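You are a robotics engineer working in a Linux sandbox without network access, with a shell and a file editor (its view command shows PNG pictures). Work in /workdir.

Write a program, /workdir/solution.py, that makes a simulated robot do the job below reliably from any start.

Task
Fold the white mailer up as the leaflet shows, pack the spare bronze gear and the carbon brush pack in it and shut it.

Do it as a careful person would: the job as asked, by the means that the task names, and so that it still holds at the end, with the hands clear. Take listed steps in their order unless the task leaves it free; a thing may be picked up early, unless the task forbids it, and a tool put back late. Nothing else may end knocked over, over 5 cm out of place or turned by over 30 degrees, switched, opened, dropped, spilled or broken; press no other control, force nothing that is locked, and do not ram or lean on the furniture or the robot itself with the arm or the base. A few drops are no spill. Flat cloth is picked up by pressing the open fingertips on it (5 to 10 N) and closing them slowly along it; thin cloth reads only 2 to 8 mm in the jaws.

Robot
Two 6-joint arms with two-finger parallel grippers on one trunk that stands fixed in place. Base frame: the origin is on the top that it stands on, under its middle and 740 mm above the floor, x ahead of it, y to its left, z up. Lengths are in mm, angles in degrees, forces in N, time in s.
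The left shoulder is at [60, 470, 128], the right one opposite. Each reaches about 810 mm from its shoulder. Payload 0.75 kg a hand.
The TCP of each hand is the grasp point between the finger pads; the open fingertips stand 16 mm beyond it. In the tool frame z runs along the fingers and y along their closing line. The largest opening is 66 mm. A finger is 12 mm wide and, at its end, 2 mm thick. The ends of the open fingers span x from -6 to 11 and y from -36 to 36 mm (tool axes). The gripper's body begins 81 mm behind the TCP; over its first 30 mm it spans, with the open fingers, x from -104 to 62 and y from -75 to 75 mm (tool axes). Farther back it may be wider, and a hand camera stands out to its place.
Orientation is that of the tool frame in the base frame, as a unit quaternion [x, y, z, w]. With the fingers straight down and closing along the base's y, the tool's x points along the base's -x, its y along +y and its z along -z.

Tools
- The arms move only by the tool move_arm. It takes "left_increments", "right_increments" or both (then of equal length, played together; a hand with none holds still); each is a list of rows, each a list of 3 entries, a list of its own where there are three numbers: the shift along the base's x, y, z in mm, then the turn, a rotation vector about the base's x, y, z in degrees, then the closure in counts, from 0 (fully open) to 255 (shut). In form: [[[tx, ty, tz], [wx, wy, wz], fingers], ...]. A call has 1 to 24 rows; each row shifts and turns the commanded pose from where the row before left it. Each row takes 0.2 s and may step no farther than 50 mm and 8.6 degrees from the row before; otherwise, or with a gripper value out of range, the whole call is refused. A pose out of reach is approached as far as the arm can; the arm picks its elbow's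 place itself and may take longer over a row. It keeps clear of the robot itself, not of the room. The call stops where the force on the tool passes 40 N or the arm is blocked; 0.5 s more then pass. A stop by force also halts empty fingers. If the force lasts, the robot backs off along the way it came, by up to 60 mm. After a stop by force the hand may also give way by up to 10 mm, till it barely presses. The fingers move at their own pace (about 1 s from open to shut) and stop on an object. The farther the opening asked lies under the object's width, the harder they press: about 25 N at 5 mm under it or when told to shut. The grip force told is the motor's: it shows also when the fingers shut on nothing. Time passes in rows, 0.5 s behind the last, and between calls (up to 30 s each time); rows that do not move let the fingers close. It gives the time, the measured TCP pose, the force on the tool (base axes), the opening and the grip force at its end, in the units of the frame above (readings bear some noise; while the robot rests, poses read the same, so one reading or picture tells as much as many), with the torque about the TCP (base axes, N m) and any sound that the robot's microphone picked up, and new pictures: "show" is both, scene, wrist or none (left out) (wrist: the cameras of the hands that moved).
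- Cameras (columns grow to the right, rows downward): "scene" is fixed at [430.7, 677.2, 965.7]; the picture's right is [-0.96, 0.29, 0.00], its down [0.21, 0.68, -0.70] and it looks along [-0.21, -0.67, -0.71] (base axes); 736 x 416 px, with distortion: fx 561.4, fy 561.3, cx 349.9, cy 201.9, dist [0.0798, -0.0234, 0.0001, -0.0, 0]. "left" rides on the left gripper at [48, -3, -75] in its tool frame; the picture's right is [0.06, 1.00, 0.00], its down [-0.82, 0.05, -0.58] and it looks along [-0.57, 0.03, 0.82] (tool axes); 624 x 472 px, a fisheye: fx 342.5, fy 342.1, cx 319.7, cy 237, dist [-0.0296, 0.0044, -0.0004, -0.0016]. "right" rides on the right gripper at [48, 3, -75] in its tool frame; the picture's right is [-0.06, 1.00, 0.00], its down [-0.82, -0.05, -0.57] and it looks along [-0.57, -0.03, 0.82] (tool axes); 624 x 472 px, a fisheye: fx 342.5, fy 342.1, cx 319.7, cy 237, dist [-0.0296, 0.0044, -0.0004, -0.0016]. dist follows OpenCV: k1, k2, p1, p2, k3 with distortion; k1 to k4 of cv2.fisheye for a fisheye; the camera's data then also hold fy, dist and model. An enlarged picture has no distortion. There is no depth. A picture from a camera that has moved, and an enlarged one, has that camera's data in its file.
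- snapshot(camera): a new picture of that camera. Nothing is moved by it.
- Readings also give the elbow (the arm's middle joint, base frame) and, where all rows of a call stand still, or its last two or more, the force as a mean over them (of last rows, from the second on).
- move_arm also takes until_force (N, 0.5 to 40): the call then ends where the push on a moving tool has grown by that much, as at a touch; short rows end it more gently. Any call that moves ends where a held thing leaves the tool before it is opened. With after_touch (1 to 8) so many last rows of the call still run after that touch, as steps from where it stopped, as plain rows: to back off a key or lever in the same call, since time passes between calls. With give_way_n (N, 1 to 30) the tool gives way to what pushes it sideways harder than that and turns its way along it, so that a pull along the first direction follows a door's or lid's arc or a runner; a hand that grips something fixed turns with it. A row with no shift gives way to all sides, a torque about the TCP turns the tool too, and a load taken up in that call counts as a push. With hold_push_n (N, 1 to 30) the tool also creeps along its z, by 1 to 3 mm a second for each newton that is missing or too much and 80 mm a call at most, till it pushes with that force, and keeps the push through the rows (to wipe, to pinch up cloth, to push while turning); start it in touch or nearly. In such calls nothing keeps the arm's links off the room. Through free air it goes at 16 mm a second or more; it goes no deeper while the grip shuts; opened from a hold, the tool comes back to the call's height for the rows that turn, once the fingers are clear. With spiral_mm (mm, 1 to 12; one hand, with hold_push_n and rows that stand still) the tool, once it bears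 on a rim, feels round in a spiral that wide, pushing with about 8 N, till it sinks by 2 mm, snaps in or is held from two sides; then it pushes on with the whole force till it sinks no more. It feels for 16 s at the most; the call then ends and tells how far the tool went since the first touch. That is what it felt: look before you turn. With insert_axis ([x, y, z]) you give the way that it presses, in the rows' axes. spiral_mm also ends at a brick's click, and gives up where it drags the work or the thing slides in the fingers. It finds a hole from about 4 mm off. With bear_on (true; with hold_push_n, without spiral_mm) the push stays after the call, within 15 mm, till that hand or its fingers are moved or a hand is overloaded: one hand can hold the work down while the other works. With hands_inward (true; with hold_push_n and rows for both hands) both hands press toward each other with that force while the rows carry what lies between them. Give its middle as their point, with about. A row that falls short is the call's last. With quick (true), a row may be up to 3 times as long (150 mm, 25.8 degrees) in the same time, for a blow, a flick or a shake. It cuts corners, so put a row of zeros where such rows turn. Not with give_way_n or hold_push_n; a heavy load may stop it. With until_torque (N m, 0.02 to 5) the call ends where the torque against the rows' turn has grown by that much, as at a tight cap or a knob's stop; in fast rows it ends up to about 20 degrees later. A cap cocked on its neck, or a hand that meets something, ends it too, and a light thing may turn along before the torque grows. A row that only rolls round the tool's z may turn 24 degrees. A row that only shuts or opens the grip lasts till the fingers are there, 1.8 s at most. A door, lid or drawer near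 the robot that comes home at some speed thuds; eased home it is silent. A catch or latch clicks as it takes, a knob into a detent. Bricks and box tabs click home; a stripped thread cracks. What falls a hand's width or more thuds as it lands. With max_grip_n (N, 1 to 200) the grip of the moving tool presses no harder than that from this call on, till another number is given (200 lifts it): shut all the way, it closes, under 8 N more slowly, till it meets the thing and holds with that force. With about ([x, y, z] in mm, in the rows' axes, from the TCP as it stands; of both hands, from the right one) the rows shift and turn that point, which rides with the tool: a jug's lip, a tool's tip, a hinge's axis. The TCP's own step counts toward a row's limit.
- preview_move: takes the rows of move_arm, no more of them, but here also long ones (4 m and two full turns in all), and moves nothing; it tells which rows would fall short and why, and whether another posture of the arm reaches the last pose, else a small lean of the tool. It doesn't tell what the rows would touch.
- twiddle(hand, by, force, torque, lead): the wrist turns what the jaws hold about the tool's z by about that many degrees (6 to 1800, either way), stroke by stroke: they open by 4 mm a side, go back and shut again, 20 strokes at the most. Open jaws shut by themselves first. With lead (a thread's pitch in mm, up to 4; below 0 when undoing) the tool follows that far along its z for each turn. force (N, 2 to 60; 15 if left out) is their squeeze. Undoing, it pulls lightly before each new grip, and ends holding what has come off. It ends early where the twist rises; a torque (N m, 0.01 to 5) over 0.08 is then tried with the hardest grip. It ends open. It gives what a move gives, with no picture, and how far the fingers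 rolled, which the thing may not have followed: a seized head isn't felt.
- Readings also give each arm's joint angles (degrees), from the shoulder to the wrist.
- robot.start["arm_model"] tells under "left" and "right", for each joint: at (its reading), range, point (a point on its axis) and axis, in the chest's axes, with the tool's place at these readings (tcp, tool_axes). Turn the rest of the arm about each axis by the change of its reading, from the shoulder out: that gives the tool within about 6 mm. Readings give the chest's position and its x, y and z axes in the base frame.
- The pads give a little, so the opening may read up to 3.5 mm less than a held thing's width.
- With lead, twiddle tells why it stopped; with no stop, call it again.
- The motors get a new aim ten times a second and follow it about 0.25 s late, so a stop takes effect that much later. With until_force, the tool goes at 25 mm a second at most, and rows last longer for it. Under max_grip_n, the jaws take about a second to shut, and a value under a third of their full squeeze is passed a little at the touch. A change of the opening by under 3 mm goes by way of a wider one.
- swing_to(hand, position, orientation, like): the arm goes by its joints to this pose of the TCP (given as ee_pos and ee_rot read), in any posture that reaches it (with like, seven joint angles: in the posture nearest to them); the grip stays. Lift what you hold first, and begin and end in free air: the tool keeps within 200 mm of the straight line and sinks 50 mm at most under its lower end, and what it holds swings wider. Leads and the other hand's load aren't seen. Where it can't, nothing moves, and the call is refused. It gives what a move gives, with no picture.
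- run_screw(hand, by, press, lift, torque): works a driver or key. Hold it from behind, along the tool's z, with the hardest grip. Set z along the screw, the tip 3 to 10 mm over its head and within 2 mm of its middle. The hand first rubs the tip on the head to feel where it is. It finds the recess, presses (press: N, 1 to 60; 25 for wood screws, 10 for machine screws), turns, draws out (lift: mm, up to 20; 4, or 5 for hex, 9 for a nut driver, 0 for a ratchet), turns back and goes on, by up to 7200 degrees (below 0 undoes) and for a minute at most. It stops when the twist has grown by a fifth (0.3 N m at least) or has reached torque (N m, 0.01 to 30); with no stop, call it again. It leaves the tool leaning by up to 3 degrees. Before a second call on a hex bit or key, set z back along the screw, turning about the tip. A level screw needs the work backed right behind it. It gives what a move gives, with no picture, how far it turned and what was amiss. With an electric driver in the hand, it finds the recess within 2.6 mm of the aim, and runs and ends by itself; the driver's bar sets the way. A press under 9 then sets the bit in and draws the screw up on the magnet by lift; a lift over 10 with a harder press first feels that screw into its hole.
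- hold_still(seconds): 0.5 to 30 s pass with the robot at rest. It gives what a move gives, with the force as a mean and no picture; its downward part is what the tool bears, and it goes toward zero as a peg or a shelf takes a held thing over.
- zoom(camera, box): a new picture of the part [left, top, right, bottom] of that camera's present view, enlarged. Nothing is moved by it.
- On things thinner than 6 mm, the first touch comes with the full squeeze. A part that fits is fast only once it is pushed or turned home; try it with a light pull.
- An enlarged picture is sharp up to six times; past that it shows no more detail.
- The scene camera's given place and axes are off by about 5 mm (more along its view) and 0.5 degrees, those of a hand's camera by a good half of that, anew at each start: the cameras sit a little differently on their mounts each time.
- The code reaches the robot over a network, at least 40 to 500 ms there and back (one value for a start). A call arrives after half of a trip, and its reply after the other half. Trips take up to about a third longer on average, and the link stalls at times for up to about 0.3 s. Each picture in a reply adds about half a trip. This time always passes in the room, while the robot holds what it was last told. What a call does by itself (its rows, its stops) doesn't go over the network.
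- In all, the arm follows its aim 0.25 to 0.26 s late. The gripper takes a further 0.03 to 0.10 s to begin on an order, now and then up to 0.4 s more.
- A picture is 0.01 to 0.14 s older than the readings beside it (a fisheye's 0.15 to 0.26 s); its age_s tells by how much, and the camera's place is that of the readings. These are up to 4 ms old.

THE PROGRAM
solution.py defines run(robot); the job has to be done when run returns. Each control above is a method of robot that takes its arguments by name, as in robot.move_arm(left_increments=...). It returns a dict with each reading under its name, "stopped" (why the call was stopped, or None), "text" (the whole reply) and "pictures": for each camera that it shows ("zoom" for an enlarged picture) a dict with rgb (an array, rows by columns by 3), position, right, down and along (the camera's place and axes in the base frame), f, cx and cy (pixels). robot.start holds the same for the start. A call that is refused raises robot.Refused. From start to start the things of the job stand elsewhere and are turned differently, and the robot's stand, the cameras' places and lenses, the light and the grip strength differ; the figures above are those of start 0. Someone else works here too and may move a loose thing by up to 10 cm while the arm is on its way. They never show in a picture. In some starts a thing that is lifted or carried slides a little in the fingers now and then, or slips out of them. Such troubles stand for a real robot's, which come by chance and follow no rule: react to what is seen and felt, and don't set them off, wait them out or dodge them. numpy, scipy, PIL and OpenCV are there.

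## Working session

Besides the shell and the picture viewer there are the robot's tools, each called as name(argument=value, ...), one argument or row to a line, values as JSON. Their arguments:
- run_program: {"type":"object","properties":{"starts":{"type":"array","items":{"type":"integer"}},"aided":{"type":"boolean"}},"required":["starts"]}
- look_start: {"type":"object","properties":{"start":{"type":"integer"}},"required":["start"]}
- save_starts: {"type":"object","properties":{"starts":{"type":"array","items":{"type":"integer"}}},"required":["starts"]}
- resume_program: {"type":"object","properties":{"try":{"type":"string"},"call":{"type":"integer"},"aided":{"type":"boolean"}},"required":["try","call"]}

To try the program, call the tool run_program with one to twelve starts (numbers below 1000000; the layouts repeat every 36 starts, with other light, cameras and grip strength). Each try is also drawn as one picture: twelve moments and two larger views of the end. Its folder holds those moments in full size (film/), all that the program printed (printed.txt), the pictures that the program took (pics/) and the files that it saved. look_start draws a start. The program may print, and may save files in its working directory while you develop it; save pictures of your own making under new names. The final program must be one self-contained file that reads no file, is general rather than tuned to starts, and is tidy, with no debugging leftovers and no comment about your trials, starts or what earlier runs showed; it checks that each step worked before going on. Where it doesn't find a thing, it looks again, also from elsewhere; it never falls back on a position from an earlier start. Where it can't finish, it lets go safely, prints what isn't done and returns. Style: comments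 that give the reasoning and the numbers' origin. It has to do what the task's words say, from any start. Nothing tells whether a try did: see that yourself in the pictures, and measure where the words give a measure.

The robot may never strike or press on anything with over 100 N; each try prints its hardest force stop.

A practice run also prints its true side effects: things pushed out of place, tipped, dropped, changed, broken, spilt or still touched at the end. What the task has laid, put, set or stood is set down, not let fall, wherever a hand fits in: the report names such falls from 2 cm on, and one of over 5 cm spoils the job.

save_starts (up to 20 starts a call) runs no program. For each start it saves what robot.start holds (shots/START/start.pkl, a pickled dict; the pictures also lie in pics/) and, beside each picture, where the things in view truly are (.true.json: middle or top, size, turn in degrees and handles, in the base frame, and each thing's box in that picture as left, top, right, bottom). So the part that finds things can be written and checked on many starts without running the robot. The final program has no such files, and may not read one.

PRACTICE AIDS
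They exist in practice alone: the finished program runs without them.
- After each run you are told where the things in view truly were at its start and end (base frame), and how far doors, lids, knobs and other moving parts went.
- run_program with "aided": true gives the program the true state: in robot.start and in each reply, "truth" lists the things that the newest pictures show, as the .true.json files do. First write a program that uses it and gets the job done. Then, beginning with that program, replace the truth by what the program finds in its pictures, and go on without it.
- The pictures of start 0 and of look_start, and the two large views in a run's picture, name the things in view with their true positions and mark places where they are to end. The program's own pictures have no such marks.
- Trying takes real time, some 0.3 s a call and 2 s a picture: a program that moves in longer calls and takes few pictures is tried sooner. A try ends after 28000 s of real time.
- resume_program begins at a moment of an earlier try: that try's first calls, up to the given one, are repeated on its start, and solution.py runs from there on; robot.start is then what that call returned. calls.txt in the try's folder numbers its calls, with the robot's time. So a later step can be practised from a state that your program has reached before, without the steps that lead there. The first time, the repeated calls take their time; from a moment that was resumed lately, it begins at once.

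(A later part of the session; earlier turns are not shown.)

```bash
cd /workdir; ls; ls src dev runs; wc -l src/* dev/*.py
```

```text
dev
geo.py
pics
runs
sheet.py
shots
solution.py
src
start0
dev:
base0.py
base1.py
build.py
cam.py
common.py
debug.py
e1.py
e2.py
e3.py
e4.py
e5.py
e6.py
e7.py
errfit.py
fake.py
fitcam.py
kin.py
last.sh
model.py
mont.py
off.py

runs:
003_start25
004_start9
005_start25
006_start32
007_start13
007_start32
008_start32
009_start32
010_start32
011_start32
012_start32
013_start32
014_start32
015_start32
016_start32
017_start32

src:
10_geometry.py
20_mailer.py
30_arm.py
40_tracker.py
50_rig.py
60_moves.py
   85 src/10_geometry.py
   76 src/20_mailer.py
  130 src/30_arm.py
  254 src/40_tracker.py
  143 src/50_rig.py
   35 src/60_moves.py
   32 dev/base0.py
   68 dev/base1.py
    8 dev/build.py
   17 dev/cam.py
   16 dev/common.py
   78 dev/debug.py
   17 dev/e1.py
   19 dev/e2.py
   14 dev/e3.py
    9 dev/e4.py
   22 dev/e5.py
   19 dev/e6.py
   17 dev/e7.py
   36 dev/errfit.py
   68 dev/fake.py
   67 dev/fitcam.py
   29 dev/kin.py
   41 dev/model.py
   12 dev/mont.py
    6 dev/off.py
 1318 total
```

```bash
cd /workdir; cat src/10_geometry.py src/20_mailer.py src/30_arm.py
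```

```text
import cv2
import numpy as np
from scipy.spatial.transform import Rotation

HANDS = ('left', 'right')
EX, EY, EZ = np.eye(3)


def unit(v):
    v = np.asarray(v, float)
    return v / np.linalg.norm(v)


def skew(a):
    return np.array([[0, -a[2], a[1]], [a[2], 0, -a[0]], [-a[1], a[0], 0]])


def turn(axis, angle):
    """Rotation matrix about a unit axis; angle in radians."""
    k = skew(axis)
    return np.eye(3) + np.sin(angle) * k + (1 - np.cos(angle)) * k @ k


def spin(axis, degrees):
    return turn(axis, np.radians(degrees))


def exp_rot(w):
    angle = np.linalg.norm(w)
    return turn(w / angle, angle) if angle > 1e-12 else np.eye(3)


def log_rot(R):
    return Rotation.from_matrix(R).as_rotvec()


def sind(a):
    return np.sin(np.radians(a))


def cosd(a):
    return np.cos(np.radians(a))


def tool_axes(z, y):
    """Tool orientation with the fingers along z, closing as nearly as can be along y."""
    z = unit(z)
    y = unit(np.asarray(y, float) - z * np.dot(y, z))
    return np.column_stack([np.cross(y, z), y, z])


class Camera:
    """One picture with its lens model and its pose (columns of R: right, down, along)."""

    def __init__(self, data):
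        self.rgb = np.asarray(data['rgb'])
        self.p = np.array(data['position'], float)
        self.R = Rotation.from_matrix(np.column_stack([data[k] for k in ('right', 'down', 'along')])).as_matrix()
        self.f = np.array([data['f'], data.get('fy', data['f'])], float)
        self.c = np.array([data['cx'], data['cy']], float)
        self.model = data.get('model')
        self.dist = data.get('dist')

    def project(self, points, pose=None):
        p, R = pose or (self.p, self.R)
        d = (np.asarray(points, float) - p) @ R
        xy, z, k = d[..., :2], d[..., 2:], self.dist
        if self.model == 'fisheye':
            r = np.linalg.norm(xy, axis=-1, keepdims=True) + 1e-9
            t = np.arctan2(r, z)
            t2 = np.minimum(t * t, 2.5)
            xy = xy / r * t * (1 + t2 * (k[0] + t2 * (k[1] + t2 * (k[2] + t2 * k[3]))))
        else:
            xy = xy / np.maximum(z, 1e-3)
            if self.model == 'radial':
                r2 = np.minimum((xy * xy).sum(-1, keepdims=True), 2.0)
                xy = xy * (1 + r2 * (k[0] + r2 * (k[1] + r2 * k[4])))
        return xy * self.f + self.c


def sample(image, px):
    """Bilinear samples of an image at pixel places px[..., 2]; zero outside."""
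    flat = np.clip(px, -1e4, 1e4).astype(np.float32).reshape(-1, px.shape[-2], 2)
    out = cv2.remap(image, flat[..., 0], flat[..., 1], cv2.INTER_LINEAR, borderMode=cv2.BORDER_CONSTANT)
    return out.reshape(px.shape[:-1] + image.shape[2:])


# ---------------------------------------------------------------- the mailer
# Mailer frame: origin under the floor's middle, u along the long side, v toward the lid, z up.
# The outline was measured on rectified pictures of the flat blank (mm).
CARD = 3.0


def make_panels():
    """name -> (parent, point on the crease, crease axis, outline, indices of the outline's sides that are no cut)."""
    def flip(points, su, sv=1):
        return [(su * u, sv * v) for u, v in points]

    notch = [(10.6, -106.2), (9, -100.7), (4.5, -96.5)]
    corner = [(66.8, 200.7), (66.8, 230.5), (65.2, 238), (60.6, 244.8), (53.5, 249.4), (46, 251)]
    ear = [(80, 52), (120.3, 52), (124.3, 56), (124.3, 88), (99.6, 102.8), (80, 104)]
    wing = [(72, 109), (80, 110), (88, 113.5), (95, 118), (103.8, 126.3), (112, 136.5), (120, 149), (120, 176),
            (72, 193.6)]
    panels = {
        'floor': (None, (0, 0), (1, 0), [(83.3, 49), (-83.3, 49), (-83.3, -49), (83.3, -49)], (0, 1, 2, 3)),
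        'front': ('floor', (0, -49), (-1, 0), [(80, -49), (-80, -49), (-80, -106.2)] + flip(notch, -1)
                  + [(0, -95.5)] + notch[::-1] + [(80, -106.2)], (0, 1, 10)),
        'back': ('floor', (0, 49), (1, 0), [(79.7, 49), (79.7, 107), (-79.7, 107), (-79.7, 49)], (0, 1, 2, 3)),
        'lid': ('back', (0, 107), (1, 0), [(72, 107), (72, 200.7), (-72, 200.7), (-72, 107)], (0, 1, 2, 3)),
        'flap': ('lid', (0, 200.7), (1, 0), corner + flip(corner, -1)[::-1], (11,)),
    }
    for s, k in ((1, '+'), (-1, '-')):
        axis = (0, -s)
        panels.update({
            'front ear' + k: ('front', (80 * s, 0), axis, flip(ear, s, -1), (5,)),
            'back ear' + k: ('back', (80 * s, 0), axis, flip(ear, s), (5,)),
            'outer' + k: ('floor', (83.3 * s, 0), axis,
                          flip([(83.3, 50), (83.3, -50), (141.3, -50), (141.3, 50)], s), (0, 2)),
            'top' + k: ('outer' + k, (141.3 * s, 0), axis,
                        flip([(141.3, 45.7), (141.3, -45.7), (148.1, -45.4), (148.1, 45.4)], s), (0, 2)),
            'inner' + k: ('top' + k, (148.1 * s, 0), axis,
                          flip([(148.1, 45.4), (148.1, -45.4), (202.7, -42.7), (202.7, -11), (202.7, 11),
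                                (202.7, 42.7)], s), (0, 3)),
            'wing' + k: ('lid', (71.6 * s, 0), axis, flip(wing, s), (8,)),
        })
    return {name: (parent, np.array([*at, CARD / 2]), np.array([*axis, 0.0]), np.array(outline, float), joined)
            for name, (parent, at, axis, outline, joined) in panels.items()}


PANELS = make_panels()
HINGES = list(PANELS)[1:]
SLOTS = [np.array([(73.9 * s, 10.9), (78.4 * s, 10.9), (78.4 * s, -10.9), (73.9 * s, -10.9)]) for s in (1, -1)]


def panel_poses(angles):
    """name -> (R, t) that carries a point of the flat blank to its place at these crease angles (degrees)."""
    poses = {'floor': (np.eye(3), np.zeros(3))}
    for name in HINGES:
        parent, at, axis = PANELS[name][:3]
        Rp, tp = poses[parent]
        R = spin(axis, angles.get(name, 0.0))
        poses[name] = (Rp @ R, Rp @ (at - R @ at) + tp)
    return poses


def outline_samples(outline, skip=(), hole=False, gap=4.0):
    """Rows (u, v, outward normal) every few mm along an outline."""
    after = np.roll(outline, -1, 0)
    sense = np.sign(np.sum(outline[:, 0] * after[:, 1] - outline[:, 1] * after[:, 0])) * (-1 if hole else 1)
    rows = []
    for i, (a, b) in enumerate(zip(outline, after)):
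        length = np.linalg.norm(b - a)
        if i not in skip and length >= gap:
            n = int(length / gap)
            rows += [[*(a + (b - a) * (k + .5) / n), sense * (b - a)[1] / length, -sense * (b - a)[0] / length]
                     for k in range(n)]
    return np.array(rows).reshape(-1, 4)


CUT_EDGES = {name: outline_samples(panel[3], panel[4]) for name, panel in PANELS.items()}
CUT_EDGES['floor'] = np.vstack([outline_samples(slot, hole=True) for slot in SLOTS])


# ---------------------------------------------------------------- the arms
JOINTS = [0, 1, 3, 4, 5, 6]                 # of the seven readings; the third joint is fixed
TIP = np.array([2.5, 0.0, 14.5])            # middle of the fingertips in the tool frame, pads pressed in
# Measured on slow to-and-fro moves: a joint trails its command by its dead band, and sags with its load.
DEAD_BAND = np.radians([0.2, 0.68, 0.43, 0.2, 0.22, 0.22])
SAG = np.radians([0.0, -0.14, -0.14, -0.7, -0.1, 0.0])          # per N m
STIFFNESS = np.array([43, 265, 227, 25, 45, 15])               # N m per radian
# An arm's calibration: joint zero errors (6), bending per N m at joints 2 to 5 (4), camera mount (3 + 3).
ARM_MEAN = np.r_[np.zeros(6), np.radians([0, -0.3, 0.1, 0.3]), np.zeros(6)]
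ARM_SPREAD = np.r_[np.radians([1, 1.5, 1.5, 2.5, 2, 2.5]), np.radians([.08, .12, .4, .3]), [2.5] * 3,
                   np.radians([.25] * 3)]
JOINT_PLAY = np.radians([0.07, 0.07, 0.1, 0.15, 0.15, 0.15])    # what the calibration leaves unexplained


class Arm:
    """Kinematics of one arm, with what is known of its errors and of its commanded pose."""

    def __init__(self, start, hand):
        model = start['arm_model'][hand]
        chest = np.array(start['chest position'], float)
        self.hand = hand
        self.at = np.radians(np.array(model['at'])[JOINTS])
        self.limits = np.radians(np.array(model['range'])[JOINTS])
        self.points = np.array(model['point'])[JOINTS] + chest
        self.axes = np.array([unit(a) for a in np.array(model['axis'])[JOINTS]])
        self.tcp = np.array(model['tcp']) + chest
        self.tool = Rotation.from_matrix(np.array(model['tool_axes']).T).as_matrix()
        self.calibration = ARM_MEAN.copy()
        self.read(start)
        self.command = self.forward(self.q + SAG * self.load(self.q))[:2]
        self.aim = self.q.copy()            # joint angles last asked for
        self.side = np.zeros(6)             # which edge of its dead band each joint stands on
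        self.grip = self.trimmed = 0

    def read(self, reply):
        # The pose is told more finely than the joint angles, so the angles are refined from it.
        q = np.radians(np.array(reply[self.hand + '_joint angles'])[JOINTS])
        p = np.array(reply[self.hand + '_ee_pos'], float)
        R = Rotation.from_quat(reply[self.hand + '_ee_rot']).as_matrix()
        p0, R0, J = self.forward(q)[:3]
        J = J * np.array([1, 1, 1, 150, 150, 150])[:, None]
        self.q = q + np.linalg.solve(J.T @ J + 2500 * np.eye(6), J.T @ np.r_[p - p0, 150 * log_rot(R @ R0.T)])
        self.reading = (p, R)
        self.width = reply[self.hand + '_width']
        self.force = np.array(reply[self.hand + '_force'], float)

    def forward(self, q):
        """TCP, tool axes, Jacobian, joint axes and joint points at these angles."""
        R, t, axes, points = np.eye(3), np.zeros(3), np.empty((6, 3)), np.empty((6, 3))
        for i in range(6):
            axes[i], points[i] = R @ self.axes[i], R @ self.points[i] + t
            R = R @ turn(self.axes[i], q[i] - self.at[i])
            t = points[i] - R @ self.points[i]
        p = R @ self.tcp + t
        return p, R @ self.tool, np.vstack([np.cross(axes, p - points).T, axes.T]), axes, points

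    def load(self, q):
        """Gravity torque on each joint (N m), from rough link masses."""
        p, R, _, axes, at = self.forward(q)
        mass = np.array([0, 0.8, 0.32, 0.41, 0.12, 0.6])
        centre = np.array([at[0], .3 * at[1] + .7 * at[2], .5 * (at[2] + at[3]), .3 * at[3] + .7 * at[4], at[5],
                           p + R @ [-15, 0, -85]])
        beyond = np.cumsum(mass[::-1])[::-1]
        lever = np.cumsum((mass[:, None] * centre)[::-1], 0)[::-1] - beyond[:, None] * at
        return -9.81e-3 * (lever[:, 1] * axes[:, 0] - lever[:, 0] * axes[:, 1])

    def error(self, q, calibration=None):
        """True joint angles less the motors' readings."""
        c = self.calibration if calibration is None else calibration
        return c[:6] + np.r_[0, c[6:10], 0] * self.load(q)

    def pose(self, q=None):
        """True place of the fingertips' middle and true tool axes."""
        q = self.q if q is None else q
        p, R = self.forward(q + self.error(q))[:2]
        return p + R @ TIP, R

    def solve(self, tip, R, q):
        """Motor angles near q that truly put the fingertips there; None where out of reach."""
        p, error = tip - R @ TIP, self.error(q)
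        q = q.copy()
        for i in range(40):
            p0, R0, J = self.forward(q + error)[:3]
            J = J * np.array([1, 1, 1, 200, 200, 200])[:, None]
            miss = np.r_[p - p0, 200 * log_rot(R @ R0.T)]
            if i > 1 and np.abs(miss).max() < 0.05:
                inside = np.all(q > self.limits[:, 0] + .02) and np.all(q < self.limits[:, 1] - .02)
                return q if inside else None
            step = np.linalg.solve(J.T @ J + 4 * np.eye(6), J.T @ miss)
            q += step * min(1.0, 0.3 / (np.abs(step).max() + 1e-12))
            if i % 4 == 0:
                error = self.error(q)
        return None

    def posture(self, tip, R, wrist):
        """Motor angles for a pose with the wrist bent down (+1) or up (-1), whatever the present ones."""
        toward = tip - 200 * R[:, 2] - self.points[0]
        for roll in (0, 1.5, -1.5):
            for twist in (0, 1.5, -1.5):
                q = self.solve(tip, R, np.array([np.arctan2(toward[1], toward[0]), .2, 2, roll, wrist, twist]))
                if q is not None and q[4] * wrist > 0:
                    return q
        return None

    def give(self, q, force):
        """How far the joints must be sent beyond q for the fingertips to push with that force."""
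        _, R, J = self.forward(q)[:3]
        return (J[:3] + np.cross(J[3:].T, R @ TIP).T).T @ force * 1e-3 / STIFFNESS

    def row(self, q, grip):
        """The row of move_arm that brings the motors to q: the command leads by the dead band and the sag."""
        self.side = np.clip(self.side + (q - self.aim) / np.radians(0.08), -1, 1)
        self.aim, self.grip = q, grip
        p, R = self.forward(q + DEAD_BAND * self.side + SAG * self.load(q))[:2]
        shift, twist = p - self.command[0], np.degrees(log_rot(R @ self.command[1].T))
        share = min(1.0, 49.5 / (np.linalg.norm(shift) + 1e-9), 8.5 / (np.linalg.norm(twist) + 1e-9))
        self.command = (self.command[0] + share * shift, exp_rot(share * np.radians(twist)) @ self.command[1])
        return [(share * shift).tolist(), (share * twist).tolist(), int(round(grip))]

    def trim(self, gain):
        """In free air the readings tell where the command lies; it is never told."""
        p, R = self.forward(self.q + DEAD_BAND * self.side + SAG * self.load(self.q))[:2]
        p0, R0 = self.command
        if self.trimmed > 2 and np.linalg.norm(p - p0) > 5:
            return                          # it has met something
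        self.trimmed += 1
        self.command = (p0 + gain * (p - p0), exp_rot(gain * log_rot(R @ R0.T)) @ R0)
        self.aim = self.q.copy()
```

```bash
cd /workdir; cat src/40_tracker.py
```

```text
# ---------------------------------------------------------------- seeing
# One Kalman filter holds the mailer's place (x, y, yaw), its creases, both arms' calibration and the
# scene camera's error. Every picture is matched against the mailer's cut edges.
PLACE = slice(0, 3)
CREASES = slice(3, 3 + len(HINGES))
ARM_STATE = {'left': slice(19, 35), 'right': slice(35, 51)}
SCENE_STATE = slice(51, 57)
STATES = 57


def finger_rim():
    """Points and directions along three edges of each open finger, as its own camera sees them (tool frame)."""
    edges = np.array([[(15.3, 47.3, -14.9), (8.85, 35.3, 15.1)], [(8.85, 32.8, 15.1), (-.6, 32.8, 15.1)],
                      [(-.6, 32.8, 15.1), (-10.7, 35.4, -14.9)]])
    t = np.linspace(.12, .88, 8)[:, None]
    points = [(a + t * (b - a)) * [1, s, 1] for s in (1, -1) for a, b in edges]
    ways = [np.tile(s * unit(b - a) * [1, s, 1], (len(t), 1)) for s in (1, -1) for a, b in edges]
    return np.vstack(points), np.vstack(ways)


RIM, RIM_WAY = finger_rim()


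class Tracker:
    def __init__(self, arms):
        self.arms = arms
        self.x = np.zeros(STATES)
        spread = np.zeros(STATES)
        for hand in HANDS:
            self.x[ARM_STATE[hand]], spread[ARM_STATE[hand]] = ARM_MEAN, ARM_SPREAD
        spread[SCENE_STATE] = np.r_[[6.0] * 3, np.radians([0.5] * 3)]
        self.P = np.diag(spread ** 2)
        self.loosen(CREASES, 1e-3)

    def loosen(self, index, spread):
        """Forget what is known of some states, down to this spread."""
        index = np.arange(STATES)[index]
        self.P[index, :] = self.P[:, index] = 0
        self.P[index, index] = np.square(spread)

    def put(self, x, y, yaw, mm, degrees):
        self.x[PLACE] = x, y, yaw
        self.loosen(PLACE, [mm, mm, np.radians(degrees)])

    def may_have_slid(self, mm, degrees):
        self.P[PLACE, PLACE] += np.diag(np.square([mm, mm, np.radians(degrees)]))

    def expect(self, spread, **angles):
        for name, angle in angles.items():
            i = CREASES.start + HINGES.index(name)
            self.x[i] = angle
            self.loosen([i], spread)

    def frame(self, x=None):
        x = self.x if x is None else x
        return turn(EZ, x[2]), np.array([x[0], x[1], 0.0])

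    def angles(self, x=None):
        return dict(zip(HINGES, (self.x if x is None else x)[CREASES]))

    def camera_pose(self, cam, source, x=None):
        """True pose of a picture's camera; states beyond the filter's own are this picture's joint play."""
        x = self.x if x is None else x
        if source == 'scene':
            return cam.p + x[SCENE_STATE][:3], exp_rot(x[SCENE_STATE][3:]) @ cam.R
        arm, c = self.arms[source], x[ARM_STATE[source]]
        play = x[STATES:] if len(x) > STATES else 0.0
        p0, R0 = arm.forward(cam.q)[:2]
        p, R = arm.forward(cam.q + arm.error(cam.q, c) + play)[:2]
        return p + R @ (R0.T @ (cam.p - p0) + c[10:13]), R @ exp_rot(c[13:]) @ R0.T @ cam.R

    def camera_twists(self, cam, source, x):
        """Shift (about the origin) and turn of the camera for a unit change of each state."""
        out = np.zeros((len(x), 6))
        p = self.camera_pose(cam, source, x)[0]
        if source == 'scene':
            mount, first = np.eye(3), SCENE_STATE.start
        else:
            arm, first = self.arms[source], ARM_STATE[source].start
            _, mount, _, axes, points = arm.forward(cam.q + arm.error(cam.q, x[ARM_STATE[source]]))
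            joints = np.c_[np.cross(points, axes), axes]
            out[first:first + 6] = out[STATES:] = joints
            out[first + 6:first + 10] = (joints * arm.load(cam.q)[:, None])[1:5]
            first += 10
        out[first:first + 3, :3] = mount.T
        out[first + 3:first + 6] = np.c_[np.cross(p, mount.T), mount.T]
        return out

    def edges(self, x, eye):
        """The cut edges that can be seen from a point: places, tangents, outward normals, state Jacobians."""
        M, origin = self.frame(x)
        poses = {n: (M @ R, M @ t + origin) for n, (R, t) in panel_poses(self.angles(x)).items()}
        points, normals, faces, owner = [], [], [], []
        for i, (name, (R, t)) in enumerate(poses.items()):
            e = CUT_EDGES[name]
            height = CARD if (R.T @ (eye - t))[2] > CARD / 2 else 0.0       # of the face toward the camera
            points.append(np.c_[e[:, :2], np.full(len(e), height)] @ R.T + t)
            normals.append(e[:, 2:] @ R[:, :2].T)
            faces.append(np.tile(R[:, 2], (len(e), 1)))
            owner += [i] * len(e)
        points, normals, faces, owner = np.vstack(points), np.vstack(normals), np.vstack(faces), np.array(owner)
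        ray = eye - points
        seen = np.abs((ray * faces).sum(1)) > 0.15 * np.linalg.norm(ray, axis=1)
        for i, (name, (R, t)) in enumerate(poses.items()):
            local, to_eye = (points - t) @ R, ray @ R
            along = (CARD / 2 - local[:, 2]) / np.where(np.abs(to_eye[:, 2]) < 1e-6, 1e-6, to_eye[:, 2])
            hit = local[:, :2] + along[:, None] * to_eye[:, :2]
            seen &= ~((owner != i) & (along > 0) & (along < 1) & (sample(*panel_mask(name, hit)) > 0))
        J = np.zeros((len(points), 3, CREASES.stop))
        J[:, 0, 0] = J[:, 1, 1] = 1
        J[:, :, 2] = np.cross(EZ, points - origin)
        for i, name in enumerate(PANELS):
            while name != 'floor':
                parent, at, axis = PANELS[name][:3]
                R, t = poses[name]
                J[owner == i, :, CREASES.start + HINGES.index(name)] = np.radians(
                    np.cross(R @ axis, points[owner == i] - R @ at - t))
                name = parent
        return points[seen], np.cross(normals, faces)[seen], normals[seen], J[seen]

    def linearise(self, cam, source, x):
        """Pixel places and pixel normals of the visible edges, and how the states shift them along these."""
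        pose = self.camera_pose(cam, source, x)
        points, tangents, normals, J = self.edges(x, pose[0])
        px = cam.project(points, pose)
        D = np.stack([cam.project(points + .1 * e, pose) - px for e in np.eye(3)], -1) / .1
        across = np.einsum('nij,nj->ni', D, tangents)[:, ::-1] * [1, -1]
        across /= np.linalg.norm(across, axis=1, keepdims=True) + 1e-9
        g = np.einsum('ni,nij->nj', across, D)
        sense = np.sign((g * normals).sum(1))[:, None]
        across, g = across * sense, g * sense
        H = -np.c_[g, np.cross(points, g)] @ self.camera_twists(cam, source, x).T
        H[:, :CREASES.stop] = np.einsum('nj,njk->nk', g, J)
        inside = (px > 0).all(1) & (px < cam.rgb.shape[1::-1]).all(1) & ((points - pose[0]) @ pose[1][:, 2] > 15)
        return px[inside], across[inside], H[inside]

    def match(self, cam, source, seed=0):
        """Fit the states to one picture. Returns (edge points that agree, edge points in view, x, P)."""
        light, clear = edge_images(cam.rgb)
        x0, P0 = self.x, self.P
        if source != 'scene':
            x0 = np.r_[x0, np.zeros(6)]
            P0 = np.block([[P0, np.zeros((STATES, 6))], [np.zeros((6, STATES)), np.diag(JOINT_PLAY ** 2)]])
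        values, vectors = np.linalg.eigh(P0 / np.outer(*[np.sqrt(np.diag(P0))] * 2))
        root = np.sqrt(np.diag(P0))[:, None] * vectors * np.sqrt(np.maximum(values, 0))
        # y is the change of the states in units of their spread, so its prior is the unit normal.
        y, rng = np.zeros(len(x0)), np.random.default_rng(seed)
        px, across, H = self.linearise(cam, source, x0)
        if len(px) < 15:
            return 0, 0, self.x, self.P
        reach = 2.5 * np.percentile(np.linalg.norm(H @ root, axis=1), 90)
        while reach > 8:
            # Too unsure for nearest-edge matching: try many likely states against the blurred picture.
            G = H @ root
            _, size, modes = np.linalg.svd(G, full_matrices=False)
            size = size[:8] / np.sqrt(len(px))
            tries = rng.normal(size=(2500, len(size))) * np.minimum(1.2, reach / 2.5 / size) @ modes[:len(size)]
            tries[0] = 0
            s = np.arange(-int(2 * reach), int(2 * reach) + 1.0)
            gain = step_profiles(cv2.GaussianBlur(light, (0, 0), reach / 14), clear, px, across, s, reach / 8)
            shift = np.clip(np.rint(tries @ G.T - s[0]), 0, len(s) - 1).astype(int)
            score = np.clip(gain, -.1, .3)[np.arange(len(px)), shift].sum(1) - .3 * ((y + tries) ** 2).sum(1)
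            y = y + tries[np.argmax(score)]
            px, across, H = self.linearise(cam, source, x0 + root @ y)
            if len(px) < 15:
                return 0, 0, self.x, self.P
            reach *= 0.55
        for reach in (8, 6, 4, 3, 2):
            s = np.arange(-reach - 1, reach + 1.1, .5)
            gain = step_profiles(light, clear, px, across, s, .5) * np.exp(-.5 * (s / reach) ** 2)
            k, i = gain[:, 1:-1].argmax(1) + 1, np.arange(len(px))
            a, b, c = gain[i, k - 1], gain[i, k], gain[i, k + 1]
            offset = s[k] + .25 * np.clip((a - c) / (a - 2 * b + c - 1e-9), -2, 2)
            in_view = sample(clear, px) > .9
            found = in_view & (b > .04)
            G, r, step = (H @ root)[found], offset[found], np.zeros(len(y))
            for _ in range(6):
                # Neighbouring points err together, so each counts as good to 1.5 px only.
                w = 1 / (1 + ((r - G @ step) / (.15 * reach + .2)) ** 2) / 1.5 ** 2
                A = G.T @ (G * w[:, None]) + np.eye(len(y))
                step = np.linalg.solve(A, G.T @ (w * r) - y)
            y = y + step
            agree = int((np.abs(r - G @ step) < 1).sum())
            if reach > 2:
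                px, across, H = self.linearise(cam, source, x0 + root @ y)
                if len(px) < 15:
                    return 0, 0, self.x, self.P
        P = root @ np.linalg.solve(A, root.T)
        return agree, int(in_view.sum()), (x0 + root @ y)[:STATES], P[:STATES, :STATES]

    def see_fingers(self, cam, hand):
        """The open fingers' outline shows how the camera truly sits on the hand."""
        p, R = self.arms[hand].forward(cam.q)[:2]
        pose = R.T @ (cam.p - p), R.T @ cam.R
        light = np.log(cv2.GaussianBlur(cam.rgb.max(2).astype(np.float32), (0, 0), .8) + 15)
        across = (cam.project(RIM + .1 * RIM_WAY, pose) - cam.project(RIM, pose))[:, ::-1] * [1, -1]
        across /= np.linalg.norm(across, axis=1, keepdims=True)
        shift = np.zeros(3)
        for count, mm, half in ((9, 1.0, 3.0), (4, .25, 1.5), (4, .08, 1.0)):
            tries = shift + mm * (np.indices([2 * count + 1] * 3).reshape(3, -1).T - count)
            px = cam.project(RIM - tries[:, None], pose)
            score = np.clip(sample(light, px - half * across) - sample(light, px + half * across), -.3, .8).mean(1)
            shift = tries[score.argmax()]
        if score.max() < 0.25:
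            return False
        H = np.zeros((3, STATES))
        H[:, ARM_STATE[hand].stop - 6:ARM_STATE[hand].stop] = np.c_[np.eye(3), -skew(TIP - pose[0])]
        gain = self.P @ H.T @ np.linalg.inv(H @ self.P @ H.T + 0.3 ** 2 * np.eye(3))
        self.accept(self.x + gain @ (shift - H @ self.x), self.P - gain @ H @ self.P)
        log(hand, 'fingers', shift, score.max())  # DEV
        return True

    def accept(self, x, P):
        self.x, self.P = x, (P + P.T) / 2 + 1e-12 * np.eye(STATES)
        for hand in HANDS:
            self.arms[hand].calibration = x[ARM_STATE[hand]]

    def update(self, cam, source, share=0.6):
        """Take a picture in if enough of the edges in view agree with it."""
        agree, in_view, x, P = max((self.match(cam, source, seed) for seed in range(2)), key=lambda m: m[0])
        good = agree >= max(15, share * in_view)
        if good:
            self.accept(x, P)
        debug_match(self, cam, source, agree, in_view, good, x)  # DEV
        return good


MASK_ORIGIN = np.array([-215.0, -115.0])    # a corner beyond the flat blank; the masks have 1 px per mm
MASKS = {}
for _name, _panel in PANELS.items():
    MASKS[_name] = cv2.fillPoly(np.zeros((376, 431), np.uint8), [np.rint(_panel[3] - MASK_ORIGIN).astype(np.int32)], 1)


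def panel_mask(name, points):
    return MASKS[name], points - MASK_ORIGIN


def edge_images(rgb):
    """The weakest colour channel (only white card is bright in it), and where the black robot isn't."""
    light = rgb.min(2).astype(np.float32)
    dark = (rgb.max(2) < 0.3 * np.percentile(light, 97)).astype(np.uint8)
    dark = cv2.dilate(cv2.morphologyEx(dark, cv2.MORPH_OPEN, np.ones((9, 9))), np.ones((7, 7)))
    clear = np.zeros_like(light)
    clear[3:-3, 3:-3] = 1 - dark[3:-3, 3:-3]
    return np.log(cv2.GaussianBlur(light, (0, 0), 0.7) + 20), clear


def step_profiles(light, clear, px, across, s, half):
    """How much the picture darkens outward, at offsets s along each edge point's normal."""
    inner = px[:, None] + (s - half)[None, :, None] * across[:, None]
    outer = px[:, None] + (s + half)[None, :, None] * across[:, None]
    return (sample(light, inner) - sample(light, outer)) * sample(clear, inner) * sample(clear, outer)
```

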